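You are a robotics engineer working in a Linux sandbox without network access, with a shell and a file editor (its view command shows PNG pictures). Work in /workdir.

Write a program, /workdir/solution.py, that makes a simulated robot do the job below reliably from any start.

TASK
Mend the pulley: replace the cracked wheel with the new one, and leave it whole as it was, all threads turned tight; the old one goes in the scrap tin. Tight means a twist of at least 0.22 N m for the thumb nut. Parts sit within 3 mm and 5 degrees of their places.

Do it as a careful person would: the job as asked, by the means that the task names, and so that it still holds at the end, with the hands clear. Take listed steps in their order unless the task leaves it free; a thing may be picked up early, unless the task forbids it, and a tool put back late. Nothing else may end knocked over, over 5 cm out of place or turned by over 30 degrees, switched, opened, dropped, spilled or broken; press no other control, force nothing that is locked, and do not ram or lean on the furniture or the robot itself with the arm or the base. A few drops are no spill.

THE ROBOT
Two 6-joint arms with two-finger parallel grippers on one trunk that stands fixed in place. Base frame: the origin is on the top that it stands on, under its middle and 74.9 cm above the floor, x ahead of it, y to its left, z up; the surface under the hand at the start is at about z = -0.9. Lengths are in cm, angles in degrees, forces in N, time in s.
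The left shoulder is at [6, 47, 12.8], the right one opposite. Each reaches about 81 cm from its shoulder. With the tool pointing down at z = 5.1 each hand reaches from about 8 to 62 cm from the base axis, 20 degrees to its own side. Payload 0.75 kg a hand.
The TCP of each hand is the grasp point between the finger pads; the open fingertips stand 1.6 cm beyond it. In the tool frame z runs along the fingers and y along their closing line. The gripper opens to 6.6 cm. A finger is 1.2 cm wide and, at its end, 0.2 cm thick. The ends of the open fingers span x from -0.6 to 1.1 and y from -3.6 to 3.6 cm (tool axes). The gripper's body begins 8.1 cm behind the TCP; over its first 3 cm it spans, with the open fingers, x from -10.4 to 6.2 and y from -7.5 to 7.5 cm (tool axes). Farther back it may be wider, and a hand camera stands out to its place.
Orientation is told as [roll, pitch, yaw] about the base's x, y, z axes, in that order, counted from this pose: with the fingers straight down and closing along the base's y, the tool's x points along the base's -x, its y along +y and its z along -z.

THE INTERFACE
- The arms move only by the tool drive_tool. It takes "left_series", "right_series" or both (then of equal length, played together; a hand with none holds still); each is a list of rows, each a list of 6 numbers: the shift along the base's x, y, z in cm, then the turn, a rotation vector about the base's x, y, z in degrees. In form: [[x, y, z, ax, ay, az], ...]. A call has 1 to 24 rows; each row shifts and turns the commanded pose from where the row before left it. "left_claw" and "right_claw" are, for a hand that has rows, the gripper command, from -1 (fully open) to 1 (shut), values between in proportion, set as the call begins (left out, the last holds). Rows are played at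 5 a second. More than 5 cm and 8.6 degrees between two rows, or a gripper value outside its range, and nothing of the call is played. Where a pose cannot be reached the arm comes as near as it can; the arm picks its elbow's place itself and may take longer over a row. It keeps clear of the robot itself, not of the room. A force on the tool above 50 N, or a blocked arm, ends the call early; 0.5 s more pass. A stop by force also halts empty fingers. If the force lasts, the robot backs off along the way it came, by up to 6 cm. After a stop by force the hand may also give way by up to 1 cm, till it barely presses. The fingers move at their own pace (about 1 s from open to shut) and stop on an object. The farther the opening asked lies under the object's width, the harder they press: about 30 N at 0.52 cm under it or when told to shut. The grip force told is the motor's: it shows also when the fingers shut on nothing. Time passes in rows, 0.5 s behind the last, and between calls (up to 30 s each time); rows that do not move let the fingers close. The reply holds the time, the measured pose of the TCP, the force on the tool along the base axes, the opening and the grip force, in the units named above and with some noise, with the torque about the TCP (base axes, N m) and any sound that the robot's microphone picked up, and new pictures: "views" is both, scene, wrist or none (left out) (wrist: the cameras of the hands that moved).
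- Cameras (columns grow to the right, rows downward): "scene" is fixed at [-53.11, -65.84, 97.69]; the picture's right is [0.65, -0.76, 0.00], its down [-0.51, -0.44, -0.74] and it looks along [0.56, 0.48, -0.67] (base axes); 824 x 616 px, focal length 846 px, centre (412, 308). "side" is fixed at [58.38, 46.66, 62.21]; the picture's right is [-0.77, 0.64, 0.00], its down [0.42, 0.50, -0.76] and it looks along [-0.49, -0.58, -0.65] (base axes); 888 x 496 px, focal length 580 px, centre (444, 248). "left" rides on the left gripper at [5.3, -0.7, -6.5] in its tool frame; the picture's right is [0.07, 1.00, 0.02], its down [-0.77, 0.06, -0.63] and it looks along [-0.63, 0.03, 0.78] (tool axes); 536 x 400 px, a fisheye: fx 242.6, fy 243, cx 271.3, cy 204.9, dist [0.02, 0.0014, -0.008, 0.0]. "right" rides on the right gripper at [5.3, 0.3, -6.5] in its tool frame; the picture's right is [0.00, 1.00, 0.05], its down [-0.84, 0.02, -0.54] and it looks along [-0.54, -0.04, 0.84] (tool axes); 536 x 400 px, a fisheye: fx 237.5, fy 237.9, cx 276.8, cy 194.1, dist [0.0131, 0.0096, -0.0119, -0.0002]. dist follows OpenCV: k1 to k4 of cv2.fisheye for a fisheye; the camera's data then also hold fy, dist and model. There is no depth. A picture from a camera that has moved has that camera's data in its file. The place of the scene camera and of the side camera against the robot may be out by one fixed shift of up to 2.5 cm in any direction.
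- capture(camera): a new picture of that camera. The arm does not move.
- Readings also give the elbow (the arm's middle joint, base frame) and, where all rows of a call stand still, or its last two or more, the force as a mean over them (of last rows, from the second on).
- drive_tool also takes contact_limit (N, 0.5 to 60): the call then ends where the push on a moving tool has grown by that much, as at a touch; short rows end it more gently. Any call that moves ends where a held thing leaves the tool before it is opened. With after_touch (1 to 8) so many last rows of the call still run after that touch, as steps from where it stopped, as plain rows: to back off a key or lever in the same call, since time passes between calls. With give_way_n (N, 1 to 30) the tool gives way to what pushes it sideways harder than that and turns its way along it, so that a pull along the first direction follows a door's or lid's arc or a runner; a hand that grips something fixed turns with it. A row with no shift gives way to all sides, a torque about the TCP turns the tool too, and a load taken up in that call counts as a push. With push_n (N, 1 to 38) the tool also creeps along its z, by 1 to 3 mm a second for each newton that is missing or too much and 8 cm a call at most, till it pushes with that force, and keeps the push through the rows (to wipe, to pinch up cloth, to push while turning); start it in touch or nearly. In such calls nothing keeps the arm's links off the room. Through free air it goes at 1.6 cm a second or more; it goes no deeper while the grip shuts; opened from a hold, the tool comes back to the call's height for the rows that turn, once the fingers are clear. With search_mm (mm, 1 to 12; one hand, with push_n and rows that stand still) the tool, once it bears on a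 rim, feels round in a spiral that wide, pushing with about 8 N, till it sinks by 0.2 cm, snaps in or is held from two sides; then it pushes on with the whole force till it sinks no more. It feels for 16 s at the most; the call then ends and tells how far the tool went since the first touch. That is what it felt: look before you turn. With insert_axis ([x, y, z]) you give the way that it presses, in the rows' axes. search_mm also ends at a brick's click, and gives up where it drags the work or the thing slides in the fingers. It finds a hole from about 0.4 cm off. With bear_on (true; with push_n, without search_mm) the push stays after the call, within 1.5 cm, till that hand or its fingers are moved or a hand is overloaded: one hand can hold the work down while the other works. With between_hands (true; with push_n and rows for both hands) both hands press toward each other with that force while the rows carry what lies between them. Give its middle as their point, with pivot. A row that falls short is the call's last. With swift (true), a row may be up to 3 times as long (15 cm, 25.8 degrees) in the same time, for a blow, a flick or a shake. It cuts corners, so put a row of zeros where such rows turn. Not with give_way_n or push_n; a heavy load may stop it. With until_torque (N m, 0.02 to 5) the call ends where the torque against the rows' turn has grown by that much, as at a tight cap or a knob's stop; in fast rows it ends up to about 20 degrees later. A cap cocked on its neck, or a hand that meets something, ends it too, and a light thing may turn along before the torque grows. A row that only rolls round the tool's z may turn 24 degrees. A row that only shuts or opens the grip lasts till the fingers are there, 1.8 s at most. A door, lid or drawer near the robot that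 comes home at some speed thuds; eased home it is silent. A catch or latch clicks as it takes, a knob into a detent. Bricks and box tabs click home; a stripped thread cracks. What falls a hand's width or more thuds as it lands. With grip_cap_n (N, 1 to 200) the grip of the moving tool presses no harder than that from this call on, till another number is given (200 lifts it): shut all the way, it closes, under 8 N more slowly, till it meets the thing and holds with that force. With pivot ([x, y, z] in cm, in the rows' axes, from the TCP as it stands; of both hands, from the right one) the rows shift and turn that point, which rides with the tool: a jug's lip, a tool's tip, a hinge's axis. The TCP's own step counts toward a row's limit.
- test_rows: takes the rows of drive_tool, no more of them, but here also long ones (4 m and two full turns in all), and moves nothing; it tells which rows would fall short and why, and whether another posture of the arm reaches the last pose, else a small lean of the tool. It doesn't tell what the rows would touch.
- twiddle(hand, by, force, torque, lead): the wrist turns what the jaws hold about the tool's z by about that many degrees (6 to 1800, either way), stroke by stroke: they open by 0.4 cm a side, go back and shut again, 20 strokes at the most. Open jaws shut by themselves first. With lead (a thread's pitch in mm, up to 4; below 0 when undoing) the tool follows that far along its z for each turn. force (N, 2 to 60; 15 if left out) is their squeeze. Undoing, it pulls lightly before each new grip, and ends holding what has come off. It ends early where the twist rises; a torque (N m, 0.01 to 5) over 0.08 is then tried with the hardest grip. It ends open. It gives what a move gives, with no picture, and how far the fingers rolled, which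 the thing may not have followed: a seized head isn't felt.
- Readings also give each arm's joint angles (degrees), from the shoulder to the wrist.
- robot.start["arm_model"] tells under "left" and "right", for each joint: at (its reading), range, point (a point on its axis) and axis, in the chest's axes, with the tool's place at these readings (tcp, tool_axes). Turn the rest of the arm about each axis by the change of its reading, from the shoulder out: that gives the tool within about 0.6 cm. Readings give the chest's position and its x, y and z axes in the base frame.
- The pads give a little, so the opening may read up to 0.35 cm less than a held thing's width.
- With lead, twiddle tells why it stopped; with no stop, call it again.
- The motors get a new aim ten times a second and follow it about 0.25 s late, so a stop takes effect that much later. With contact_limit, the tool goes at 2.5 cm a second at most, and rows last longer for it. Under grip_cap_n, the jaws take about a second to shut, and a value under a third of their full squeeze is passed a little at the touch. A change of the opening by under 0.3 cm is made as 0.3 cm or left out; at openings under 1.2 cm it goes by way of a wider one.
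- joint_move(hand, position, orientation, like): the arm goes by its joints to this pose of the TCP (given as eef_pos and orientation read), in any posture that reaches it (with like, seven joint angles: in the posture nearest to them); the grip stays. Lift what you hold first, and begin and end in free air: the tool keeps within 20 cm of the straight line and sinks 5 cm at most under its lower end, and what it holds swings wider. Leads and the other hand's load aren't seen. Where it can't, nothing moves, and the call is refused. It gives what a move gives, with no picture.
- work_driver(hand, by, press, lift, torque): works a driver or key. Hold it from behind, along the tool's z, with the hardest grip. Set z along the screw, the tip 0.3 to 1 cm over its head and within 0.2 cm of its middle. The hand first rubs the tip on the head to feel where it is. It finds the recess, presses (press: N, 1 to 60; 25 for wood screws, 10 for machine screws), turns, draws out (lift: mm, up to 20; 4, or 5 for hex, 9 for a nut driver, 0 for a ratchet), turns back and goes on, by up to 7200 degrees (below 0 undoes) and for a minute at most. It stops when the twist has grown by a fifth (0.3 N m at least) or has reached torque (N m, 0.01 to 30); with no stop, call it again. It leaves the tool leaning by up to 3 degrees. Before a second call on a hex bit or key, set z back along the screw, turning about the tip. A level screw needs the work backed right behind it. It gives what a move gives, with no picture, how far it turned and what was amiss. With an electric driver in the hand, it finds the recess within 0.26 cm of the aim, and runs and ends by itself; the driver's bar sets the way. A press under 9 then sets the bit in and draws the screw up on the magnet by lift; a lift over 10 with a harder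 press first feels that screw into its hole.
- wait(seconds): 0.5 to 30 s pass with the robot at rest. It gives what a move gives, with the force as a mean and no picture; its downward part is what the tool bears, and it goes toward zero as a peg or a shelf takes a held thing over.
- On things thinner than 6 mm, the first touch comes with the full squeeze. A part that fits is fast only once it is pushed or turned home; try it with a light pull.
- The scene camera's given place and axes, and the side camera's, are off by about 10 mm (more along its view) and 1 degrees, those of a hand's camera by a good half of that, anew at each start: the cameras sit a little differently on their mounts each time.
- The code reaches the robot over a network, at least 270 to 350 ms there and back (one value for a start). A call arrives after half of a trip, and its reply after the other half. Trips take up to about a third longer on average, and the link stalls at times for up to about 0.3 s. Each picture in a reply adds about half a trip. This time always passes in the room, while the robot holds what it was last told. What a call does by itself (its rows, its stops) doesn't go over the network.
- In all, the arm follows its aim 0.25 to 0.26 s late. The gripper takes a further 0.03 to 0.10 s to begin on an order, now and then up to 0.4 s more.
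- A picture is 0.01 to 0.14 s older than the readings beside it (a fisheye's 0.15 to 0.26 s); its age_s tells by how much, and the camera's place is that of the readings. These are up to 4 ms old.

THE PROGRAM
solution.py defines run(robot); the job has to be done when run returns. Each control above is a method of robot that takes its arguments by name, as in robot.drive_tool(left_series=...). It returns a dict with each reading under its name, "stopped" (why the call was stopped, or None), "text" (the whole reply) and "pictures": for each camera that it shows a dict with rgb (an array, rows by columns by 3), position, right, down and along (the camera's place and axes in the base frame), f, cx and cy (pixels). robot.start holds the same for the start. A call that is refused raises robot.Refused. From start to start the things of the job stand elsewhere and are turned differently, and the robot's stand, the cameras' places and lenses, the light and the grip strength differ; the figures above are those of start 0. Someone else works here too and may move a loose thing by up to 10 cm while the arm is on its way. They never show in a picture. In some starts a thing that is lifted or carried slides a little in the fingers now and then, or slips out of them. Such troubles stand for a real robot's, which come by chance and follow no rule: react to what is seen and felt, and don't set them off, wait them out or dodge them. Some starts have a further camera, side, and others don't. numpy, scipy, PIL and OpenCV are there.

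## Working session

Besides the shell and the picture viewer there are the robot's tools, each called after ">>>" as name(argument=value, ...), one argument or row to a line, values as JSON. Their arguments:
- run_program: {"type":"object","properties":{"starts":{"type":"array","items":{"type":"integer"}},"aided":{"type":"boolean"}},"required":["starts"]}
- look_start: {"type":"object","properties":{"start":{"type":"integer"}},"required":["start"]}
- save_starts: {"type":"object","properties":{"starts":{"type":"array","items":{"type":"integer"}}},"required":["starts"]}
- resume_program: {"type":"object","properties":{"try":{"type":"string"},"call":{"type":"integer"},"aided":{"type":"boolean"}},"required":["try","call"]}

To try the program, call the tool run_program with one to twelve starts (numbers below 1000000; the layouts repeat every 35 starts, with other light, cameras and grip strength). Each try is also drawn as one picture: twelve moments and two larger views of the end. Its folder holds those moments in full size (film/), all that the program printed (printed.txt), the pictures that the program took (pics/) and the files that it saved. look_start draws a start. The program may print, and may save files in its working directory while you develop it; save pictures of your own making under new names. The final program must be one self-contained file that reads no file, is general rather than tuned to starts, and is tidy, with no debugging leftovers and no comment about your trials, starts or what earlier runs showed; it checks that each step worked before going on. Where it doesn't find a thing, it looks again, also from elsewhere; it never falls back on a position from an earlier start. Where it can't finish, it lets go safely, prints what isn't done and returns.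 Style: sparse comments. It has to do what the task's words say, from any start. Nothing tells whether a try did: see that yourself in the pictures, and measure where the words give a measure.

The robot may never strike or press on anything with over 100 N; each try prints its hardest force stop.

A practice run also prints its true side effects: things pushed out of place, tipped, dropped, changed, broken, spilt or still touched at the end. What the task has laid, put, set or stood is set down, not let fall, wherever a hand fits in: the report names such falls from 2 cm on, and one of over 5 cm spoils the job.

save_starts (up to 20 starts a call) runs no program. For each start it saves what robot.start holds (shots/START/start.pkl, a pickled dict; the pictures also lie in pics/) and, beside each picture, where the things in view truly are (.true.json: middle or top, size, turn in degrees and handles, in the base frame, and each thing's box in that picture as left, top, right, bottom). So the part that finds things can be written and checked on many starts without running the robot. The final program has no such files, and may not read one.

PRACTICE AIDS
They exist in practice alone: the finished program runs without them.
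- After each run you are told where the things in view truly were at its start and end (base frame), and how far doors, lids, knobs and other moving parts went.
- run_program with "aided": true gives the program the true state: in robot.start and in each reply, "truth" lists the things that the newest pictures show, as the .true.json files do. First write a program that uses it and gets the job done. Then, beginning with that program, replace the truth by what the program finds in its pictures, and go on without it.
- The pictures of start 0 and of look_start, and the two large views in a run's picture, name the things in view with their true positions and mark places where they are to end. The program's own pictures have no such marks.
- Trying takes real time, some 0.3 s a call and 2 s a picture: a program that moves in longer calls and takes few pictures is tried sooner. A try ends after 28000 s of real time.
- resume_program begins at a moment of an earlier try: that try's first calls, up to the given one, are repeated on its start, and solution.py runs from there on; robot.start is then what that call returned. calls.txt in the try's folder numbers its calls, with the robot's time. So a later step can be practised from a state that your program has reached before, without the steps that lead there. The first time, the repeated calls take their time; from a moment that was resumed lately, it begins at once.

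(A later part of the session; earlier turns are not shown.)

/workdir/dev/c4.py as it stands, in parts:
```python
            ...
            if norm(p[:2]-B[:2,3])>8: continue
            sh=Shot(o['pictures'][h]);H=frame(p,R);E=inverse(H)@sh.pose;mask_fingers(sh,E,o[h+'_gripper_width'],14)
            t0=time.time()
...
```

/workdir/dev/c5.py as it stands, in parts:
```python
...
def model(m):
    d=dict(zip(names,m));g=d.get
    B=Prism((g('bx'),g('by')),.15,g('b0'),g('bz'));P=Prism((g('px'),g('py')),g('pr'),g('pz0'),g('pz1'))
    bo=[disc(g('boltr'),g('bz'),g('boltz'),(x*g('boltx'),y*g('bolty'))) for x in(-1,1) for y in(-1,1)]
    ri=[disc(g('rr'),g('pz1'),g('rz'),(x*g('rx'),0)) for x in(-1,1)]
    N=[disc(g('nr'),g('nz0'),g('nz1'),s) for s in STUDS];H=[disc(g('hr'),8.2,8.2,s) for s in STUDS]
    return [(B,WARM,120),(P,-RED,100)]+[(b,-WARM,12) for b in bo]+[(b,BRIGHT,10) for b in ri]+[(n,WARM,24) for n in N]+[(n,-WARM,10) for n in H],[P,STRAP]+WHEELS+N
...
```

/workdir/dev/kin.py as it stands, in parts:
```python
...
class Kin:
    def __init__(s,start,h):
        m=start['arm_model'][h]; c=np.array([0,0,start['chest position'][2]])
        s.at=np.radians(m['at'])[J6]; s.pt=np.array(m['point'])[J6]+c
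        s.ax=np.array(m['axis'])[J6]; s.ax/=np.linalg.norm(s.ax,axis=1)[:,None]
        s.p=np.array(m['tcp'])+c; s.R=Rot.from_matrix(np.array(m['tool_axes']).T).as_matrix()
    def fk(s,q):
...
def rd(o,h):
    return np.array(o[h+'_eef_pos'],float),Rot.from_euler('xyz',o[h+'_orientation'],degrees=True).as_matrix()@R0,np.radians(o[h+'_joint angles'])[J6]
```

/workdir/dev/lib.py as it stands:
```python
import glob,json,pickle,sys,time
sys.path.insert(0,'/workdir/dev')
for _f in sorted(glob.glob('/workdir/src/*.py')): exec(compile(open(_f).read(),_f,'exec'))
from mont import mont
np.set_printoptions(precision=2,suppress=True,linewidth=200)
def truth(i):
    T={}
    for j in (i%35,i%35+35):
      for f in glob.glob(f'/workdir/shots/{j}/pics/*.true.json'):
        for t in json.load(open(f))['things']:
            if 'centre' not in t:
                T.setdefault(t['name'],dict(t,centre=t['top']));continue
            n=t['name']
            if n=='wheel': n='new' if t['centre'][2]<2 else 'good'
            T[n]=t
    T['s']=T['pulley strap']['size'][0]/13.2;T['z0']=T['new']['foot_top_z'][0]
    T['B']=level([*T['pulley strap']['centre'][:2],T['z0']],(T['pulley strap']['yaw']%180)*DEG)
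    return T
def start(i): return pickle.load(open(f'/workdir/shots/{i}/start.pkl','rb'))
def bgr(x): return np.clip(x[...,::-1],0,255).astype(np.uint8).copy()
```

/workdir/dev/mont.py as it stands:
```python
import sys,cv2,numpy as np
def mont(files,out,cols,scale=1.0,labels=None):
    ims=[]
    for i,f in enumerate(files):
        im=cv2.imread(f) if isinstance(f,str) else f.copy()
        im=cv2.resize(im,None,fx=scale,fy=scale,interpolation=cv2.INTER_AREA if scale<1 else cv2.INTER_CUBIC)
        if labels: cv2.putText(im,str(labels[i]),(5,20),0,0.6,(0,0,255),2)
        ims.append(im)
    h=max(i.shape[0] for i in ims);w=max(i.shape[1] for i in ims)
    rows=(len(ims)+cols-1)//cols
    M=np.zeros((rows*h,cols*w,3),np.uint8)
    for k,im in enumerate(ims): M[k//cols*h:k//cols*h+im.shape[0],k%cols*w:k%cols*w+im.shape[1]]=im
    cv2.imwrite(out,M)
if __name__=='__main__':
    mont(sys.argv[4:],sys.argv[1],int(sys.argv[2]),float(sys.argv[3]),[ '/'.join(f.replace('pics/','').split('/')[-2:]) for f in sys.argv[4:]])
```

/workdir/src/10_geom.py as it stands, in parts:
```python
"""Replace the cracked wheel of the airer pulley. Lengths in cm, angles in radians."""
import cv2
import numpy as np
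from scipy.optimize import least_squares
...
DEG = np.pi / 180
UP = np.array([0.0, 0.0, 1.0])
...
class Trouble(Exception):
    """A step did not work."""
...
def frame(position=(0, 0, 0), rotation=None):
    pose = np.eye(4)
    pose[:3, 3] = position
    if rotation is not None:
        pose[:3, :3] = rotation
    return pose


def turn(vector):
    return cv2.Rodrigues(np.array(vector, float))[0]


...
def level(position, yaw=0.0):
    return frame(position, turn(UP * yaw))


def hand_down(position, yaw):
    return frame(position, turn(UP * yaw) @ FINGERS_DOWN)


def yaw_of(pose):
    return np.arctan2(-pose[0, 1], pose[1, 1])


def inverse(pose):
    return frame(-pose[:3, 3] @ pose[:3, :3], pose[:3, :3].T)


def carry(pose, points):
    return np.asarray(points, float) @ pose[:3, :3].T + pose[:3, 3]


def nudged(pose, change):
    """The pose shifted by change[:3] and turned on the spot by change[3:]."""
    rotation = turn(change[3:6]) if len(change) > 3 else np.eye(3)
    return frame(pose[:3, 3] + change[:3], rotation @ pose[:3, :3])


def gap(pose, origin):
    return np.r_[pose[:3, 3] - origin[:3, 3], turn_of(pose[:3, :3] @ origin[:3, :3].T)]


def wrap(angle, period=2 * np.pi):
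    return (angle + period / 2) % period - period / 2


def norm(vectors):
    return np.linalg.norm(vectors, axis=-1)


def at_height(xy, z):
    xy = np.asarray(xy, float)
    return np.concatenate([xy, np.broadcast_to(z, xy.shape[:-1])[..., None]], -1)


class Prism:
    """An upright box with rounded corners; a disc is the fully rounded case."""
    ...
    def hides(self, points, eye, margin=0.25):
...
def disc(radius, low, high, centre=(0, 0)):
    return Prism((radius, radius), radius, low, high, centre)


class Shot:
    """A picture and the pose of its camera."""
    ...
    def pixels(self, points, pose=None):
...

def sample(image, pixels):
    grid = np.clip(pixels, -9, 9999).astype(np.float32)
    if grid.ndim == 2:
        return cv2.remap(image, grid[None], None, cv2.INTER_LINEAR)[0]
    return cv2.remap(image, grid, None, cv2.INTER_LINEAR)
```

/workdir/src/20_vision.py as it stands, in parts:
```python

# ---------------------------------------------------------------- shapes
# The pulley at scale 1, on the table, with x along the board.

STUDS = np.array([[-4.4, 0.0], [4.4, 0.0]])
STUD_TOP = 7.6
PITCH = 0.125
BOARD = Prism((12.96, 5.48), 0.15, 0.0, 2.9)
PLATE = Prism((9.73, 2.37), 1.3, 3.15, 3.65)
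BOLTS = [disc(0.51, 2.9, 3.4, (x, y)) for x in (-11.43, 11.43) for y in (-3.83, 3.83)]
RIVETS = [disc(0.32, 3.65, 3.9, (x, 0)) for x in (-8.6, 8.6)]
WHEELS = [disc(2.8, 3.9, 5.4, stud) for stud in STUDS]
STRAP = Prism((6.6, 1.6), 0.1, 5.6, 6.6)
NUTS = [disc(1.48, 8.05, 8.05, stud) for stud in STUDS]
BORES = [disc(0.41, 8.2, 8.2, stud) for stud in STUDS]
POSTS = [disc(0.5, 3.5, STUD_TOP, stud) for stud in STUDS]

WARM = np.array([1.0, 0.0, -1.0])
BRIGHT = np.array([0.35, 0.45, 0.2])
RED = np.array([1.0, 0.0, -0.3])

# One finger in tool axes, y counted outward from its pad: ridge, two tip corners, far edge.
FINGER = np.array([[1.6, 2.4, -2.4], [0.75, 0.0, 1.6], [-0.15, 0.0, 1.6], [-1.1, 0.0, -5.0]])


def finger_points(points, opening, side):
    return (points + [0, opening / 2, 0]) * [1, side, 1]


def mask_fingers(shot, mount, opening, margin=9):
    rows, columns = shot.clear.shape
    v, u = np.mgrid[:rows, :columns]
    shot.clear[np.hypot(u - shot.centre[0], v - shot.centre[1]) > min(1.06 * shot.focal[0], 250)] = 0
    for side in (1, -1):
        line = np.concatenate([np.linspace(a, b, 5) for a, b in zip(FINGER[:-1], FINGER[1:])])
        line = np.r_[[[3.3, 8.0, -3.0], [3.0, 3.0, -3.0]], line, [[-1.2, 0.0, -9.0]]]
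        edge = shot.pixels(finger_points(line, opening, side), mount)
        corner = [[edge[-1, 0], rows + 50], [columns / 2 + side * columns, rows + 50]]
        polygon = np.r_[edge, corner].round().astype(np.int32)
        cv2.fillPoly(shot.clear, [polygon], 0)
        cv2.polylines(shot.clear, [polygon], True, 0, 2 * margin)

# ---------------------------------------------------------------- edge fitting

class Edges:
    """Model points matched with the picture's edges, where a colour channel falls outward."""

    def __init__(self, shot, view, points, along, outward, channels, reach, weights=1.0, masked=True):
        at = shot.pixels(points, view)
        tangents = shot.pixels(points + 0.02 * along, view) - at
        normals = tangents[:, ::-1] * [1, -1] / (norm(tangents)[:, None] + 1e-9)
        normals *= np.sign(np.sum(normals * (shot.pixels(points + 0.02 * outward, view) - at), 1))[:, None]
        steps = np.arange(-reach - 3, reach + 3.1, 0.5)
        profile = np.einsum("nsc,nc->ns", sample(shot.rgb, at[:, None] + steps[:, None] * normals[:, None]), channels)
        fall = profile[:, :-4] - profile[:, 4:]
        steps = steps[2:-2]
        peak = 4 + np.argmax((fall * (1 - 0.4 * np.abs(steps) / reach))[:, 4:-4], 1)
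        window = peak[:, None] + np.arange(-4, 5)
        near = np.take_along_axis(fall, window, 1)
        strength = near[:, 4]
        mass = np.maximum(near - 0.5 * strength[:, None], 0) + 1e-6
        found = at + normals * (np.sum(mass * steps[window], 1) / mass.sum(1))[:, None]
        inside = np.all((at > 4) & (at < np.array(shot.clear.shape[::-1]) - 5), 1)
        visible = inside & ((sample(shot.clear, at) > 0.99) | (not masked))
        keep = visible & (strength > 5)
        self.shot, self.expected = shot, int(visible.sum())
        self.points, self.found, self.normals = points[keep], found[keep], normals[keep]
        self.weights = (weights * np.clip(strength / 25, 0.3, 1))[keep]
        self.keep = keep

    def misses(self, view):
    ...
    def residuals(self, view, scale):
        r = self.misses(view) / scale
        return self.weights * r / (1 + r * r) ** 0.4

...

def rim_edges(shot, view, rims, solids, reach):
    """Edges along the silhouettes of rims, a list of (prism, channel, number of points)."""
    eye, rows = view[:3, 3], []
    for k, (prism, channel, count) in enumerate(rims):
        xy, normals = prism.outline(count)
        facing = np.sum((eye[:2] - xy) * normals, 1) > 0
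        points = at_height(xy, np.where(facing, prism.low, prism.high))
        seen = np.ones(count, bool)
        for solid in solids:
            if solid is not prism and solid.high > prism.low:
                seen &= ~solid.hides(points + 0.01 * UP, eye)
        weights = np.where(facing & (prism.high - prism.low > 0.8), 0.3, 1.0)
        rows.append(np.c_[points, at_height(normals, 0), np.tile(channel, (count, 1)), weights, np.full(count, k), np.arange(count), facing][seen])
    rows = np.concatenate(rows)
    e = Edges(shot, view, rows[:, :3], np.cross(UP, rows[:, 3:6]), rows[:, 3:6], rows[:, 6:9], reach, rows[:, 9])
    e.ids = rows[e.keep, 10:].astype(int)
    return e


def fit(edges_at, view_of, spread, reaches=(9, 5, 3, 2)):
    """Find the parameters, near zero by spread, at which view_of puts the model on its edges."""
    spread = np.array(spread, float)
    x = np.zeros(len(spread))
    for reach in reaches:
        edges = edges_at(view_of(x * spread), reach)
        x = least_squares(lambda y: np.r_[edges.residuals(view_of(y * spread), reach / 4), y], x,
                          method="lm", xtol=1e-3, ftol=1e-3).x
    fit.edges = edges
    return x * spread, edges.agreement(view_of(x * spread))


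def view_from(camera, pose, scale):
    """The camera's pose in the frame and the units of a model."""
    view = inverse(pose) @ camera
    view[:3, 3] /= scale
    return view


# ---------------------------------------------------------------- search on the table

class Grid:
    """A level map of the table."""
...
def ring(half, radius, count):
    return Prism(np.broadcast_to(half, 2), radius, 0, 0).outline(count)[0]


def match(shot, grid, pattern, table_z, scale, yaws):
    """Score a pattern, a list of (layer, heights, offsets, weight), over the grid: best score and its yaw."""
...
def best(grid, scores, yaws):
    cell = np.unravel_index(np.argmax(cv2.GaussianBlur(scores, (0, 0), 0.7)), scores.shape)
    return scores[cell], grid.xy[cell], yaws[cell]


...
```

```bash
cd /workdir && python - <<'E'
s=open('src/20_vision.py').read()
a=s.index('# ---------------------------------------------------------------- shapes')
b=s.index('# ---------------------------------------------------------------- edge fitting')
c=s.index('def rim_edges')
d=s.index('# ---------------------------------------------------------------- search on the table')
shapes='''# ---------------------------------------------------------------- shapes
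# All at scale 1. The pulley stands on the table with x along its board; a part has its foot at z = 0.

WARM = np.array([1.0, 0.0, -1.0])
BRIGHT = np.array([0.35, 0.45, 0.2])
RED = np.array([1.0, 0.0, -0.3])

STUDS = np.array([[-4.4, 0.0], [4.4, 0.0]])
STUD_TOP = 7.6
PITCH = 0.125
BOARD = Prism((12.96, 5.48), 0.15, 0.0, 2.9)
PLATE = Prism((9.73, 2.37), 1.3, 3.15, 3.65)
POSTS = [disc(0.5, 3.5, STUD_TOP, stud) for stud in STUDS]
BOARD_RIMS = ([(BOARD, WARM, 140), (PLATE, -RED, 110)]
              + [(disc(0.51, 2.9, 3.4, (x, y)), -WARM, 12) for x in (-11.43, 11.43) for y in (-3.83, 3.83)]
              + [(disc(0.32, 3.65, 3.9, (x, 0)), BRIGHT, 10) for x in (-8.6, 8.6)])

# One finger in tool axes, y counted outward from its pad: ridge, tip and far edge.
FINGER = np.array([[1.6, 2.1, -2.4], [0.83, 0.2, 1.6], [0.83, 0.0, 1.6], [-0.15, 0.0, 1.6], [-2.54, 0.68, -5.0]])
TIP = 1.6
FULL_OPENING = 6.6


def finger_points(points, opening, side):
    return (points + [0, opening / 2, 0]) * [1, side, 1]


def mask_fingers(shot, mount, opening):
    rows, columns = shot.clear.shape
    v, u = np.mgrid[:rows, :columns]
    shot.clear[np.hypot(u - shot.centre[0], v - shot.centre[1]) > min(1.06 * shot.focal[0], 250)] = 0
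    line = np.concatenate([np.linspace(a, b, 5) for a, b in zip(FINGER[:-1], FINGER[1:])])
    line = np.r_[[[3.3, 8.0, -3.0], [3.0, 3.0, -3.0]], line, [[-1.2, 0.0, -9.0]]]
    for side in (1, -1):
        edge = shot.pixels(finger_points(line, opening, side), mount)
        shot.mask(np.r_[edge, [[edge[-1, 0], rows + 50], [columns / 2 + side * columns, rows + 50]]])


'''
fitting='''def rim_edges(shot, view, rims, solids, reach):
    """Edges along the silhouettes of rims, a list of (prism, channel, number of points)."""
    eye, rows = view[:3, 3], []
    for prism, channel, count in rims:
        xy, normals = prism.outline(count)
        facing = np.sum((eye[:2] - xy) * normals, 1) > 0
        points = at_height(xy, np.where(facing, prism.low, prism.high))
        seen = np.ones(count, bool)
        for solid in solids:
            if solid.low > prism.low:
                seen &= ~solid.hides(points, eye)
        weights = np.where(facing & (prism.high - prism.low > 0.8), 0.3, 1.0)
        rows.append(np.c_[points, at_height(normals, 0), np.tile(channel, (count, 1)), weights][seen])
    rows = np.concatenate(rows)
    return Edges(shot, view, rows[:, :3], np.cross(UP, rows[:, 3:6]), rows[:, 3:6], rows[:, 6:9], reach, rows[:, 9])


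def fit(edges_at, view_of, spread, reaches=(12, 8, 5, 3, 2)):
    """Find the parameters, near zero by spread, at which view_of puts the model on its edges."""
    x = np.zeros(len(spread))
    for reach in reaches:
        edges = edges_at(view_of(x * spread), reach)
        x = least_squares(lambda y: np.r_[edges.residuals(view_of(y * spread), reach / 4), y], x,
                          method="lm", xtol=1e-3, ftol=1e-3).x
    return x * spread, edges.agreement(view_of(x * spread))


def view_from(camera, pose, scale):
    """The camera's pose in the frame and the units of a model."""
    view = inverse(pose) @ camera
    view[:3, 3] /= scale
    return view


def fit_pose(shot, guesses, scale, rims, spread, solids=()):
    """The pose, near one of the guesses, that best puts the rims on the picture, and how well they agree."""
    results = []
    for guess in guesses:
        change, agreement = fit(lambda view, reach: rim_edges(shot, view, rims, solids, reach),
                                lambda x: view_from(shot.pose, nudged(guess, x), scale), spread)
        results.append((nudged(guess, change), agreement))
        if agreement > 0.8:
            break
    return max(results, key=lambda result: result[1])


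def fit_mount(shot, mount):
    """Where a hand's camera sits, by the outline of the open fingers in its picture."""
    rows = []
    for side in (1, -1):
        finger = finger_points(FINGER, FULL_OPENING, side)
        for corner, parts, outward in ((0, (0.45, 0.95, 10), (1, 0, 0)), (2, (0.2, 0.8, 6), (0, 0, 1)),
                                       (3, (0.04, 0.6, 14), (-1, 0, 0))):
            along = finger[corner + 1] - finger[corner]
            rows += [(finger[corner] + part * along, along, outward, -BRIGHT) for part in np.linspace(*parts)]
    outline = np.moveaxis(np.array(rows), 1, 0)
    results = []
    for x, y in itertools.product(np.linspace(-1.4, 1.4, 5), repeat=2):
        guess = nudged(mount, [x, y, 0])
        change, agreement = fit(lambda view, reach: Edges(shot, view, *outline, reach),
                                lambda step: nudged(guess, step), spread_of(0.6, 0.5), (16, 9, 5, 3, 2))
        results.append((nudged(guess, change), agreement))
    return max(results, key=lambda result: result[1])


'''
mid=s[b:c].replace(", weights=1.0, masked=True",", weights=1.0").replace("inside & ((sample(shot.clear, at) > 0.99) | (not masked))","inside & (sample(shot.clear, at) > 0.99)").replace("        self.keep = keep\n","")
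open('src/20_vision.py','w').write(s[:a]+shapes+mid+fitting+s[d:])
g=open('src/10_geom.py').read()
g=g.replace("import cv2\n","import itertools\n\nimport cv2\n")
g=g.replace('''def gap(pose''','''def spread_of(cm, degrees):
    return np.r_[np.broadcast_to(cm, 3), np.broadcast_to(degrees, 3) * DEG]


def gap(pose''')
g=g.replace('''

def sample(''','''
    def mask(self, polygon, margin=7):
        polygon = polygon.round().astype(np.int32)
        cv2.fillPoly(self.clear, [polygon], 0)
        cv2.polylines(self.clear, [polygon], True, 0, 2 * margin)


def sample(''')
open('src/10_geom.py','w').write(g)
E
cat > dev/d1.py <<'E'
from lib import *
from kin import rd
M=pickle.load(open('dev/mounts.pkl','rb'))
for d in sorted(glob.glob('runs/008*')):
    L=pickle.load(open(d+'/log.pkl','rb'))
    for h in('left','right'):
        P=[o['pictures'][h] for n,k,o in L if h in o.get('pictures',{})][:3]
        p,R,q=rd(L[0][2],h);E=inverse(frame(p,R))@Shot(P[0]).pose
        sh=Shot(dict(P[0],rgb=np.mean([p['rgb'] for p in P],0)))
        t=time.time();m,ag=fit_mount(sh,E)
        print(d,h,'ag %.2f'%ag,gap(m,E)/spread_of(1,1),'%.1fs'%(time.time()-t))
        for p in P:
            m1,a1=fit_mount(Shot(p),E);print('     single %.2f'%a1,gap(m1@inverse(m),np.eye(4))/spread_of(1,1))
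        r=pickle.load(open(d+'/rec2.pkl','rb'))[0]
        k=[k for k in M if k.endswith(d.split('/')[1])]
        if r==h and k: print('     vs rotation',gap(M[k[0]]@inverse(m),np.eye(4))/spread_of(1,1))
E
python dev/d1.py
```

```text
runs/008_start1 left ag 1.00 [-0.08  0.14 -1.01  0.07 -0.35  0.08] 0.3s
     single 0.98 [-0.   -0.    0.   -0.01 -0.02 -0.04]
     single 1.00 [ 0.    0.   -0.01  0.05 -0.    0.02]
     single 0.97 [ 0.    0.   -0.   -0.   -0.    0.04]
     vs rotation [-0.03 -0.    0.64  0.18  0.12 -0.25]
runs/008_start1 right ag 1.00 [-0.24  0.72 -1.   -0.56  0.12  0.86] 0.3s
     single 0.95 [ 0.   -0.   -0.   -0.06 -0.04 -0.08]
     single 1.00 [-0.    0.   -0.    0.03 -0.01  0.03]
     single 1.00 [-0.    0.   -0.    0.02 -0.    0.02]
runs/008_start10 left ag 0.98 [-0.63 -0.17 -0.22  0.26 -0.42 -0.23] 0.3s
     single 0.88 [-0.    0.    0.   -0.   -0.02  0.01]
     single 0.93 [ 0.   -0.   -0.    0.04  0.04 -0.  ]
     single 0.93 [ 0.    0.   -0.01  0.09  0.05  0.05]
     vs rotation [0.01 0.   0.03 0.2  0.11 0.36]
runs/008_start10 right ag 1.00 [ 0.44 -0.18 -0.73  0.16 -0.2  -0.01] 0.3s
     single 0.97 [-0.   -0.   -0.01  0.   -0.03  0.03]
     single 0.98 [ 0.   -0.   -0.   -0.04  0.04 -0.04]
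     single 1.00 [-0.    0.    0.    0.03 -0.02  0.05]
runs/008_start20 left ag 1.00 [-0.49  0.3   0.49 -0.04 -0.36  0.05] 0.4s
     single 0.97 [ 0.    0.   -0.   -0.02  0.01 -0.01]
     single 1.00 [-0.   -0.   -0.    0.    0.01 -0.  ]
     single 0.98 [-0.   -0.    0.   -0.   -0.01  0.  ]
runs/008_start20 right ag 0.97 [-0.59 -0.22 -0.7  -0.15 -0.19  0.16] 0.4s
     single 1.00 [-0.    0.    0.    0.01 -0.04  0.02]
     single 1.00 [-0.   -0.    0.    0.04 -0.06  0.01]
     single 0.75 [-0.   -0.   -0.   -0.06  0.04 -0.08]
     vs rotation [-0.02  0.    0.57 -0.18  0.07 -0.09]
runs/008_start24 left ag 1.00 [ 0.16  0.04  0.31 -0.2  -0.32  0.01] 0.4s
     single 1.00 [ 0.    0.   -0.   -0.01  0.02  0.  ]
     single 1.00 [-0.    0.    0.    0.01  0.01  0.  ]
     single 0.95 [ 0.   -0.   -0.   -0.    0.05 -0.01]
runs/008_start24 right ag 0.97 [-1.15  0.19  0.72 -0.12  0.1   0.58] 0.3s
     single 0.95 [ 0.    0.   -0.    0.03 -0.06  0.03]
     single 0.97 [-0.   -0.    0.   -0.03 -0.03 -0.03]
     single 0.97 [ 0.   -0.   -0.   -0.08  0.06 -0.1 ]
     vs rotation [ 0.05  0.   -0.54 -0.25  0.07 -0.51]
runs/008_start3 left ag 1.00 [-0.61  0.04  0.86 -0.09 -0.18 -0.31] 0.4s
     single 0.95 [ 0.    0.   -0.    0.1   0.05  0.05]
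     single 0.93 [-0.    0.    0.   -0.02 -0.08  0.  ]
     single 0.98 [ 0.    0.   -0.    0.07  0.02  0.07]
     vs rotation [ 0.03  0.02 -0.43  0.18  0.09  0.36]
runs/008_start3 right ag 0.97 [-0.02  0.12 -0.45  0.05 -0.33 -0.16] 0.4s
     single 0.95 [ 0.   -0.   -0.   -0.    0.05 -0.02]
     single 0.97 [ 0.    0.   -0.    0.04 -0.1   0.04]
     single 1.00 [-0.   -0.    0.01  0.01 -0.07 -0.02]
runs/008_start31 left ag 1.00 [-0.    0.2   0.25 -0.08 -0.13 -0.46] 0.3s
     single 0.93 [-0.   -0.    0.   -0.   -0.01 -0.  ]
     single 1.00 [ 0.    0.   -0.   -0.02  0.02  0.01]
     single 0.95 [ 0.    0.   -0.    0.08  0.02  0.12]
     vs rotation [ 0.04  0.01 -0.08  0.25  0.04  0.44]
runs/008_start31 right ag 1.00 [-0.63 -0.19  0.93  0.28 -0.22  0.25] 0.3s
     single 1.00 [ 0.   -0.    0.   -0.03 -0.04 -0.03]
     single 1.00 [-0.    0.   -0.   -0.    0.05  0.01]
     single 0.90 [ 0.    0.   -0.01 -0.04  0.07  0.03]
```

```bash
cd /workdir && cat > src/30_arm.py <<'E'


# ---------------------------------------------------------------- the arms

JOINTS = [0, 1, 3, 4, 5, 6]
SLACK = np.array([0.3, 0.6, 0.45, 0.2, 0.3, 0.4]) * DEG  # how far friction holds a joint short of its aim
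SWAY = SLACK * [1, -1, 1, 1, -1, 1]
FADING_SWAY = np.repeat([size * (-1) ** i * SWAY for i, size in enumerate(np.linspace(2.0, 0.7, 8))], 2, 0)
MAX_ROLL = 166 * DEG
MAX_REACH = 55.5


class Arm:
    """One arm, worked with its fingers down.

    The true joint angles are the motors' readings plus an offset that is found by sight.
    The roll is the hand's yaw, counted from the direction in which the arm points.
    """

    def __init__(self, robot, side):
        self.robot, self.side, self.sign = robot, side, 1 if side == "left" else -1
        model, chest = robot.start["arm_model"][side], UP * robot.start["chest position"][2]
        self.zero = np.radians(model["at"])[JOINTS]
        self.points = np.array(model["point"])[JOINTS] + chest
        axes = np.array(model["axis"])[JOINTS]
        self.axes = axes / norm(axes)[:, None]
        self.tool = frame(model["tcp"] + chest, Rotation.from_matrix(np.transpose(model["tool_axes"])).as_matrix())
        self.shoulder = self.points[1, :2]
        self.joints, self.offset = self.zero, np.zeros(6)
        self.read(robot.start)
        self.aim = self.solve(hand_down(self.position + 0.9 * UP, 0), self.joints)
        self.sag = self.aim - self.joints
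        self.mount = inverse(self.pose) @ Shot(robot.start["pictures"][side]).pose
        self.held = self.grasp = None

    def forward(self, joints):
        """The tool's pose and the Jacobian."""
        pose, axes, points = np.eye(4), [], []
        for axis, point, angle in zip(self.axes, self.points, joints - self.zero):
            axes.append(pose[:3, :3] @ axis)
            points.append(carry(pose, point))
            rotation = turn(axis * angle)
            pose = pose @ frame(point - rotation @ point, rotation)
        pose = pose @ self.tool
        return pose, np.c_[np.cross(axes, pose[:3, 3] - points), axes].T

    def solve(self, goal, joints):
        for _ in range(25):
            pose, jacobian = self.forward(joints)
            step = np.linalg.solve(jacobian, gap(goal, pose))
            joints = joints + step / max(1, np.abs(step).max() / 0.3)
            if np.abs(step).max() < 1e-4:
                return joints
        raise Trouble(f"the {self.side} arm cannot reach there")

    def read(self, reply):
        self.reply = reply
        rotation = Rotation.from_euler("xyz", self.reading("orientation"), degrees=True).as_matrix()
        self.joints = self.solve(frame(self.reading("eef_pos"), rotation @ FINGERS_DOWN),
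                                 np.radians(self.reading("joint angles"))[JOINTS])

    def reading(self, name):
        return self.reply[f"{self.side}_{name}"]

    @property
    def opening(self):
        return self.reading("gripper_width")

    @property
    def pose(self):
        return self.forward(self.joints + self.offset)[0]

    @property
    def position(self):
        return self.pose[:3, 3]

    @property
    def roll(self):
        wrist = self.sign * self.joints[5]
        return wrist + wrap(yaw_of(self.pose) - self.heading(self.position) - wrist)

    def heading(self, position):
        return np.arctan2(position[..., 1] - self.shoulder[1], position[..., 0] - self.shoulder[0])

    def stretch(self, position):
        return norm(position[..., :2] - self.shoulder)

    def joints_for(self, position, roll):
        heading = self.heading(position)
        seed = np.r_[-self.sign * heading, self.joints[1:5], self.sign * roll]
        return self.solve(hand_down(position, heading + roll), seed) - self.offset

    def play(self, aims, opening=None, picture=False, **options):
        """Drive the motors through the aims. Returns why the arm was stopped early, if it was."""
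        if opening is not None:
            options[f"{self.side}_claw"] = float(np.clip(1 - 2 * opening / FULL_OPENING, -1, 1))
        for first in range(0, len(aims), 24):
            part = aims[first:first + 24]
            poses = [self.forward(aim)[0] for aim in [self.aim, *part]]
            rows = np.array([gap(b, a) for a, b in zip(poses, poses[1:])]) / spread_of(1, 1)
            if picture and first + 24 >= len(aims):
                options["views"] = "wrist"
            self.read(self.robot.drive_tool(**{f"{self.side}_series": rows.tolist()}, **options,
                                            swift=bool(norm(rows[:, 3:]).max() > 8.5)))
            self.aim = part[-1]
            if self.reply["stopped"]:
                self.aim = self.joints
                return self.reply["stopped"]
        return None

    def aims_along(self, places):
        """Aims for a row of places (x, y, z, roll) that lead each joint by its friction."""
        path = np.array([self.joints] + [self.joints_for(place[:3], place[3]) for place in places])
        lead, aims = np.zeros(6), []
        for before, joints in zip(path, path[1:]):
            lead = np.clip(lead + (joints - before) / (0.15 * DEG), -1, 1)
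            aims.append(joints + self.sag + lead * SLACK)
        return aims

    def go(self, position, roll=None, step=2.2, **options):
        """Move in a straight line, starting and stopping softly."""
        start = np.r_[self.position, self.roll]
        way = np.r_[position, self.roll if roll is None else roll] - start
        count = 2 + int(max(norm(way[:3]) / step, abs(way[3]) / (14 * DEG)))
        parts = (1 - np.cos(np.linspace(0, np.pi, count + 1)[1:])) / 2
        return self.play(self.aims_along(start + parts[:, None] * way), **options)

    def settle(self, position, roll, tolerance=0.08):
        """Come to rest exactly on a place nearby. A fading sway works the friction out of the joints."""
        goal = self.joints_for(position, roll)
        for gain in (1.0, 0.8, 0.5, 0.5):
            if self.play(goal + self.sag + np.r_[FADING_SWAY, np.zeros((1, 6))]):
                return
            self.sag = self.sag + gain * np.clip(goal - self.joints, -DEG, DEG)
            if norm(self.position[:2] - position[:2]) < tolerance:
                return

    def relax(self, rows=1, **options):
        """Stay where the hand is, without pushing."""
        return self.play([self.joints + self.sag] * rows, **options)

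    def look(self):
        self.relax(2, picture=True)
        return self.shot(self.reply["pictures"][self.side], self.joints, self.opening)

    def shot(self, picture, joints, opening):
        shot = Shot(picture, self.forward(joints + self.offset)[0] @ self.mount)
        mask_fingers(shot, self.mount, opening)
        return shot
E
cat > dev/d2.py <<'E'
from lib import *
class R: pass
NUTR=[(disc(1.48,8.05,8.05,s),WARM,24) for s in STUDS]+[(disc(.41,8.2,8.2,s),-WARM,10) for s in STUDS]
SOL=[PLATE,Prism((6.6,1.6),.1,5.6,6.6)]+[disc(2.8,3.9,5.4,s) for s in STUDS]+[disc(1.5,6.6,8.2,s) for s in STUDS]
for d in sorted(glob.glob('runs/008*')):
    L=pickle.load(open(d+'/log.pkl','rb'));r=R();r.start=L[0][2];T=truth(int(d.split('start')[1]))
    h=pickle.load(open(d+'/rec2.pkl','rb'))[0];a=Arm(r,h)
    O=[o for n,k,o in L if h in o.get('pictures',{})]
    a.mount=fit_mount(Shot(dict(O[0]['pictures'][h],rgb=np.mean([o['pictures'][h]['rgb'] for o in O[:3]],0))),a.mount)[0]
    for rims in(BOARD_RIMS+NUTR,BOARD_RIMS):
      S=[]
      for o in O[3:]:
        a.read(o);sh=a.shot(o['pictures'][h],a.joints,a.opening)
        g=Grid((0,35),(-25,25),0.4);sc,xy,yaw=best(g,*match(sh,g,PULLEY_PATTERN,-.5,1,np.arange(76,105,2)*DEG))
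        P,ag=fit_pose(sh,[level([*xy,-.5],yaw)],1,rims,spread_of(1.5,4),SOL)
        S.append((a.joints,view_from(sh.pose,P,1),ag))
      def cal(S,ms):
        sp=np.r_[3,3,3,.2,.06,[2*DEG]*6,spread_of(.04,.3)*ms]
        def res(y):
            x=y*sp;B=nudged(T['B'],np.r_[x[:3],0,0,x[3]]);M=nudged(np.eye(4),x[11:])@a.mount;out=[y]
            for q,v,_ in S:
                out.append(gap(a.forward(q+x[5:11])[0],B@frame(v[:3,3]*(1+x[4]),v[:3,:3])@inverse(M))/spread_of(.05,.25))
            return np.concatenate(out)
        y=least_squares(res,np.zeros(17));x=y.x*sp
        return 's err %.2f%% rms %.2f'%(((1+x[4])/T['s']-1)*100,y.fun[17:].std())
      print(d,np.array([s[2] for s in S]),cal(S,1),'|',cal(S,0),'|',cal(S[1:],0),'|',cal([S[0],S[1],S[4]],0))
E
python dev/d2.py
```

```text
runs/008_start1 [0.96 0.94 0.99 0.97 0.93 0.95 0.97] s err 0.06% rms 0.29 | s err 0.08% rms 0.47 | s err 0.08% rms 0.45 | s err 0.31% rms 0.46
runs/008_start1 [0.95 0.94 0.99 0.98 0.94 0.93 0.95] s err -0.06% rms 0.62 | s err -0.23% rms 0.66 | s err -0.17% rms 0.66 | s err 0.14% rms 0.49
runs/008_start10 [0.97 0.95 0.97 0.97 0.93 0.93 0.98] s err -0.15% rms 0.20 | s err -0.20% rms 0.47 | s err -0.27% rms 0.47 | s err -0.11% rms 0.46
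runs/008_start10 [0.96 0.94 0.97 0.97 0.91 0.72 0.97] s err -1.00% rms 1.89 | s err -1.23% rms 2.08 | s err -2.00% rms 2.19 | s err -0.28% rms 0.53
runs/008_start20 [0.97 0.97 0.97 0.98 0.96 0.94 0.95] s err 0.19% rms 0.19 | s err 0.10% rms 0.40 | s err 0.03% rms 0.42 | s err 0.25% rms 0.39
runs/008_start20 [0.97 0.96 0.97 0.98 0.94 0.92 0.93] s err 0.10% rms 0.58 | s err -0.08% rms 0.64 | s err -0.28% rms 0.65 | s err 0.20% rms 0.45
runs/008_start24 [0.97 0.93 0.99 0.98 0.91 0.94 0.95] s err -0.07% rms 0.29 | s err -0.18% rms 0.57 | s err -0.12% rms 0.53 | s err -0.45% rms 0.49
runs/008_start24 [0.96 0.92 1.   0.97 0.93 0.92 0.95] s err 0.20% rms 0.64 | s err 0.26% rms 0.77 | s err 0.52% rms 0.77 | s err -0.34% rms 0.47
runs/008_start3 [0.97 0.94 0.96 0.98 0.92 0.93 0.93] s err 0.40% rms 0.36 | s err 0.44% rms 0.51 | s err 0.30% rms 0.49 | s err 0.19% rms 0.50
runs/008_start3 [0.96 0.95 0.97 0.96 0.94 0.91 0.91] s err 0.44% rms 0.62 | s err 0.66% rms 0.87 | s err 0.62% rms 0.90 | s err 0.27% rms 0.59
runs/008_start31 [0.97 0.92 0.95 0.92 0.87 0.86 0.94] s err 0.17% rms 0.36 | s err 0.06% rms 0.57 | s err -0.02% rms 0.57 | s err 0.07% rms 0.59
runs/008_start31 [0.96 0.92 0.95 0.94 0.91 0.88 0.92] s err 0.53% rms 0.66 | s err 0.63% rms 0.82 | s err 0.87% rms 0.82 | s err 0.23% rms 0.56
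```

```bash
cd /workdir && cat > dev/log.py <<'E'


import pickle, time, traceback
np.set_printoptions(precision=2, suppress=True, linewidth=200)
NOTES = []
class Log:
    def __init__(s, robot):
        s.r = robot; s.start = robot.start; s.Refused = robot.Refused; s.log = [('start', {}, robot.start)]; s.last = robot.start
        Log.me = s
    def __getattr__(s, n):
        f = getattr(s.r, n)
        def g(**k):
            o = f(**k); s.log.append((n, k, o))
            if 'left_eef_pos' in o: s.last = o
            if o.get('stopped'): note('STOPPED', o['stopped'])
            return o
        return g
    def save(s):
        pickle.dump(s.log, open('log.pkl', 'wb'))
        open('notes.txt', 'w').write('\n'.join(NOTES) + '\n')
def note(*a):
    NOTES.append(f"[{len(Log.me.log)-1} t={Log.me.last['time']:.0f}] " + ' '.join(f'{x:.2f}' if isinstance(x, (float, np.floating)) else str(x) for x in a))
def st(a):
    return f"p={a.position} roll={a.roll/DEG:.1f} lag={(a.aim-a.sag-a.joints)/DEG} F={a.reading('force')} Tz={a.reading('wrist_torque')[2]} w={a.opening} g={a.reading('gripper_force')} " + str([l for l in a.reply['text'].split('\n') if not l.startswith(('left', 'right', 'chest', 'time'))] or '')
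def tr(name):
    return [(t['centre'], t['yaw'], t['tilt']) for t in Log.me.last.get('truth', []) if t['name'] == name and 'centre' in t]
E
cat > dev/e0.py <<'E'

NUTR=[(disc(1.48,8.05,8.05,s),WARM,24) for s in STUDS]+[(disc(.41,8.2,8.2,s),-WARM,10) for s in STUDS]
NUT1=[(disc(1.48,1.45,1.45),WARM,36),(disc(.41,1.6,1.6),-WARM,16)]
SOL=[PLATE,Prism((6.6,1.6),.1,5.6,6.6)]+[disc(2.8,3.9,5.4,s) for s in STUDS]+[disc(1.5,6.6,8.2,s) for s in STUDS]
class X:
    def __init__(x,r):
        t=[t for t in r.start['truth'] if t['name']=='pulley strap'][0];s=t['size'][0]/13.2
        B=level(np.array(t['centre'])-[0,0,6.1*s],t['yaw']%180*DEG)
        arms=[Arm(r,h) for h in('left','right')]
        for a in arms:
            p=a.position;a.go([22,a.sign*max(a.sign*p[1],10),max(26,p[2])]);a.go([20,a.sign*36,25])
        a=x.a=arms[int(B[1,3]<0)];a.look()
        a.mount,ag=fit_mount(Shot(a.reply['pictures'][a.side]),a.mount);note('mount',ag)
        S=[];p=carry(B,[0,0,14])
        a.go(p+8*UP,0)
        for roll in(0,80,-80,-160):
            a.go(p,roll*DEG*a.sign);sh=a.look()
            g=Grid((0,35),(-25,25),0.4);sc,xy,yaw=best(g,*match(sh,g,PULLEY_PATTERN,-.5,1,np.arange(76,105,2)*DEG))
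            P,ag=fit_pose(sh,[level([*xy,-.5],yaw)],1,BOARD_RIMS+NUTR,spread_of(1.5,4),SOL);note('view',ag,st(a))
            S.append((a.joints,view_from(sh.pose,P,1)))
        sp=np.r_[3,3,3,.2,.06,[2*DEG]*6]
        def res(y):
            z=y*sp;x.B=nudged(B,np.r_[z[:3],0,0,z[3]]);x.s=1+z[4];a.offset=z[5:]
            return np.concatenate([y]+[gap(a.forward(q+a.offset)[0],x.B@frame(v[:3,3]*x.s,v[:3,:3])@inverse(a.mount))/spread_of(.05,.25) for q,v in S])
        res(least_squares(res,np.zeros(11)).x);note('cal',x.s/s*100,a.offset/DEG,gap(x.B,B))
    def at(x,xy,z): return carry(x.B,np.r_[xy,z]*x.s)
    def fix(x,rims,sh=None):
        a=x.a;sh=sh or a.look();P,ag=fit_pose(sh,[x.B],x.s,rims,spread_of(.3,.1),SOL)
        H=x.B@inverse(P)@a.pose;note('fix',ag,gap(H,a.pose)/spread_of(1,1))
        a.offset=a.solve(H,a.joints+a.offset)-a.joints
    def roll(x,deg,rise=0,rate=22,push=0,**k):
        a=x.a;n=int(np.ceil(abs(deg)/rate));c=a.joints+a.sag;up=np.linalg.solve(a.forward(a.joints)[1],[0,0,1,0,0,0])
        return a.play([c+(up*rise+np.eye(6)[5]*a.sign*deg*DEG)*(i+1)/n-up*push for i in range(n)],**k)
    def pull(x,d=.5):
        a=x.a;z=a.position[2];a.go(a.position+d*UP,step=.3);dz=a.position[2]-z;note('pull',dz,st(a),tr('thumb nut'))
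        if dz<.25:a.relax()
        return dz>=.25
    def unscrew(x,k,rims):
        a=x.a;p=x.at(STUDS[k],6.6+.35)+TIP*UP
        a.go(p+4*UP,-160*DEG,opening=4.8);x.fix(rims);a.settle(p+2.5*UP,-160*DEG);note('hover',p,st(a))
        a.go(p,step=.7);note('down',st(a))
        for i in range(12):
            a.relax(opening=0);note('grip',st(a))
            if i==0:
                x.G=inverse(a.pose)@level(x.at(STUDS[k],6.6))
                for j in range(5):x.roll(4);note('loosen',st(a),tr('thumb nut'))
            x.roll(160-a.roll/DEG,.11);note('roll',st(a))
            if i>4 and x.pull():break
            a.relax(opening=4.4);p=p+.112*UP;a.go(p,-160*DEG);note('back',p,st(a))
        a.go(a.position+3*UP,step=.7)
    def inhand(x,rims):
        a=x.a;sh=a.look();c=sh.pose;sh.pose=a.mount
        G,ag=fit_pose(sh,[x.G],x.s,rims,spread_of((.3,.1,.3),(1,3,.01)));note('inhand',ag,x.G[:3,3],G[:3,3],G[:3,2]);x.G=G
        sh.mask(cv2.convexHull(sh.pixels(carry(G,np.concatenate([at_height(ring(1.5,1.5,16),z) for z in(0,1.6)])*x.s)).astype('f4'))[:,0]);sh.pose=c
        return sh
E
cat > dev/e1.py <<'E'

def run(robot):
    r=Log(robot)
    try:
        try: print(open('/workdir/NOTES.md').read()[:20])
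        except Exception as e: print('no read',e)
        x=X(r);a=x.a
        k=int(np.argmin([a.stretch(x.at(s,0)) for s in STUDS]))
        x.unscrew(k,BOARD_RIMS+NUTR)
        top=x.at(STUDS[k],STUD_TOP);rims=BOARD_RIMS+NUTR[1-k::2]
        x.inhand(NUT1)
        a.go(top+[3,a.sign*12,6],0);x.inhand(NUT1)
        R=160*DEG
        for off in((0,0),(0,0),(.1,0),(-.2,0),(0,.2),(.3,0),(0,0)):
            def place(z):
                p=top+[*off,z];return p-hand_down(p,a.heading(p)+R)[:3,:3]@x.G[:3,3]
            a.go(place(1.5),R);sh=x.inhand(NUT1);x.fix(rims,sh);a.settle(place(1.3),R)
            e=lambda:(a.pose@x.G)[:3,3]-top
            note('OFF',off,'settled',e(),st(a),tr('thumb nut'))
            for z in(.8,.5,.2,-.1,-.4,-.7):
                a.go(place(z),R,step=.3);note('  z',z,e(),st(a))
            note(tr('thumb nut'))
            a.play(a.aim+FADING_SWAY*.6);note('  swayed',e(),st(a),tr('thumb nut'))
            if not x.pull(.6):break
        else:
            a.go(place(-.6),R,step=.3)
        for i in range(10):
            s=x.roll(-160-a.roll/DEG,-.11,push=.3 if i<2 else 0,rate=22 if i<6 else 6,until_torque=.25);note('screw',e(),st(a),tr('thumb nut'))
            if s:break
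            if i<2:x.pull()
            p=top.copy();p[2]=a.position[2];a.relax(opening=4.4);a.go(p,R);a.relax(opening=0)
        note(a.reply['text'])
        a.play([a.aim]*3);note('still',st(a))
        for i in range(10):
            x.roll(-1.5-i*.5);a.play([a.aim]*3);note('tight',st(a),tr('thumb nut'))
            if abs(a.reading('wrist_torque')[2])>.7:break
        a.relax(opening=5);a.go(a.position+8*UP)
    except Exception: traceback.print_exc()
    finally: r.save()
E
cat src/*.py dev/log.py dev/e0.py dev/e1.py > solution.py; python -c "import solution"
```

```text
(no output)
```

>>> run_program(
  starts=[0,1,23],
  aided=true,
)

```text
start 0: the program ran to its end; ended at 486 s after 209 calls; force stops 0; side effects: none; picture: runs/009_start0/film.png
truly, at the start (base frame, cm): wheel middle [18.5, 4.8, 3.9], turned -97.0 degrees; wheel middle [2.1, -14.7, -0.2], turned -59.0 degrees; pulley strap middle [18.0, 0.2, 5.4], turned -97.0 degrees; thumb nut middle [18.5, 4.8, 6.8], turned -97.0 degrees; thumb nut middle [17.4, -4.3, 6.8], turned -97.0 degrees; cracked wheel middle [17.4, -4.3, 3.9], turned -97.0 degrees; scrap tin top [14.3, -25.1, -0.6], turned -7.0 degrees; leaflet middle [45.5, 0.9, 12.6], turned -109.0 degrees; scrap tin middle [14.3, -25.1, 0.4], turned -7.0 degrees
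truly, at the end (base frame, cm): wheel middle [18.5, 4.8, 3.9], turned -97.0 degrees; wheel middle [2.1, -14.7, -0.2], turned -59.0 degrees; pulley strap middle [18.0, 0.2, 5.4], turned -97.0 degrees; thumb nut middle [18.5, 4.8, 6.8], turned -58.0 degrees; thumb nut middle [17.4, -4.3, 6.8], turned -96.0 degrees; cracked wheel middle [17.4, -4.3, 3.9], turned -97.0 degrees; scrap tin top [14.3, -25.1, -0.6], turned -7.0 degrees; leaflet middle [45.5, 0.9, 12.6], turned -109.0 degrees; scrap tin middle [14.3, -25.1, 0.4], turned -7.0 degrees
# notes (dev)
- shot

start 1: the program ran to its end; ended at 450 s after 194 calls; force stops 0; side effects: none; picture: runs/009_start1/film.png
truly, at the start (base frame, cm): wheel middle [17.0, 8.2, 4.1], turned -90.0 degrees; wheel middle [10.5, -11.8, 0.4], turned -64.0 degrees; pulley strap middle [17.0, 4.1, 5.4], turned -90.0 degrees; thumb nut middle [17.0, 8.2, 6.6], turned -90.0 degrees; thumb nut middle [17.0, 0.0, 6.6], turned -90.0 degrees; cracked wheel middle [17.0, 0.0, 4.1], turned -90.0 degrees; scrap tin top [32.5, -26.3, 0.1], turned -66.0 degrees; leaflet middle [48.3, 10.4, 12.8], turned -99.0 degrees; scrap tin middle [32.5, -26.3, 1.1], turned -66.0 degrees
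truly, at the end (base frame, cm): wheel middle [17.0, 8.2, 4.1], turned -90.0 degrees; wheel middle [10.5, -11.8, 0.4], turned -64.0 degrees; pulley strap middle [17.0, 4.1, 5.4], turned -91.0 degrees; thumb nut middle [17.0, 8.2, 6.7], turned -133.0 degrees; thumb nut middle [17.0, 0.0, 6.6], turned -90.0 degrees; cracked wheel middle [17.0, 0.0, 4.1], turned -90.0 degrees; scrap tin top [32.5, -26.3, 0.1], turned -66.0 degrees; scrap tin middle [32.5, -26.3, 1.1], turned -66.0 degrees; leaflet middle [48.3, 10.4, 12.8], turned -99.0 degrees
# notes (dev)
- shot

start 23: the program ran to its end; ended at 535 s after 215 calls; force stops 0; side effects: none; picture: runs/009_start23/film.png
truly, at the start (base frame, cm): wheel middle [31.4, -7.2, 0.3], turned -148.0 degrees; wheel middle [15.5, -6.0, 4.1], turned 94.0 degrees; pulley strap middle [15.8, -10.4, 5.5], turned 94.0 degrees; thumb nut middle [16.1, -14.7, 6.8], turned 94.0 degrees; thumb nut middle [15.5, -6.0, 6.8], turned 94.0 degrees; cracked wheel middle [16.1, -14.7, 4.1], turned 94.0 degrees; scrap tin top [21.6, 17.3, -0.1], turned 165.0 degrees; scrap tin middle [21.6, 17.3, 0.8], turned 165.0 degrees
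truly, at the end (base frame, cm): wheel middle [31.4, -7.2, 0.3], turned -148.0 degrees; wheel middle [15.5, -6.0, 4.1], turned 94.0 degrees; pulley strap middle [15.8, -10.4, 5.5], turned 94.0 degrees; thumb nut middle [20.1, -12.8, 3.3], turned 96.0 degrees; thumb nut middle [15.5, -6.0, 6.8], turned 94.0 degrees; cracked wheel middle [16.1, -14.7, 4.1], turned 94.0 degrees; scrap tin top [21.6, 17.3, -0.1], turned 165.0 degrees; scrap tin middle [21.6, 17.3, 0.8], turned 165.0 degrees; leaflet middle [-20.1, -9.5, 13.5], turned 94.0 degrees
# notes (dev)
- shot
```

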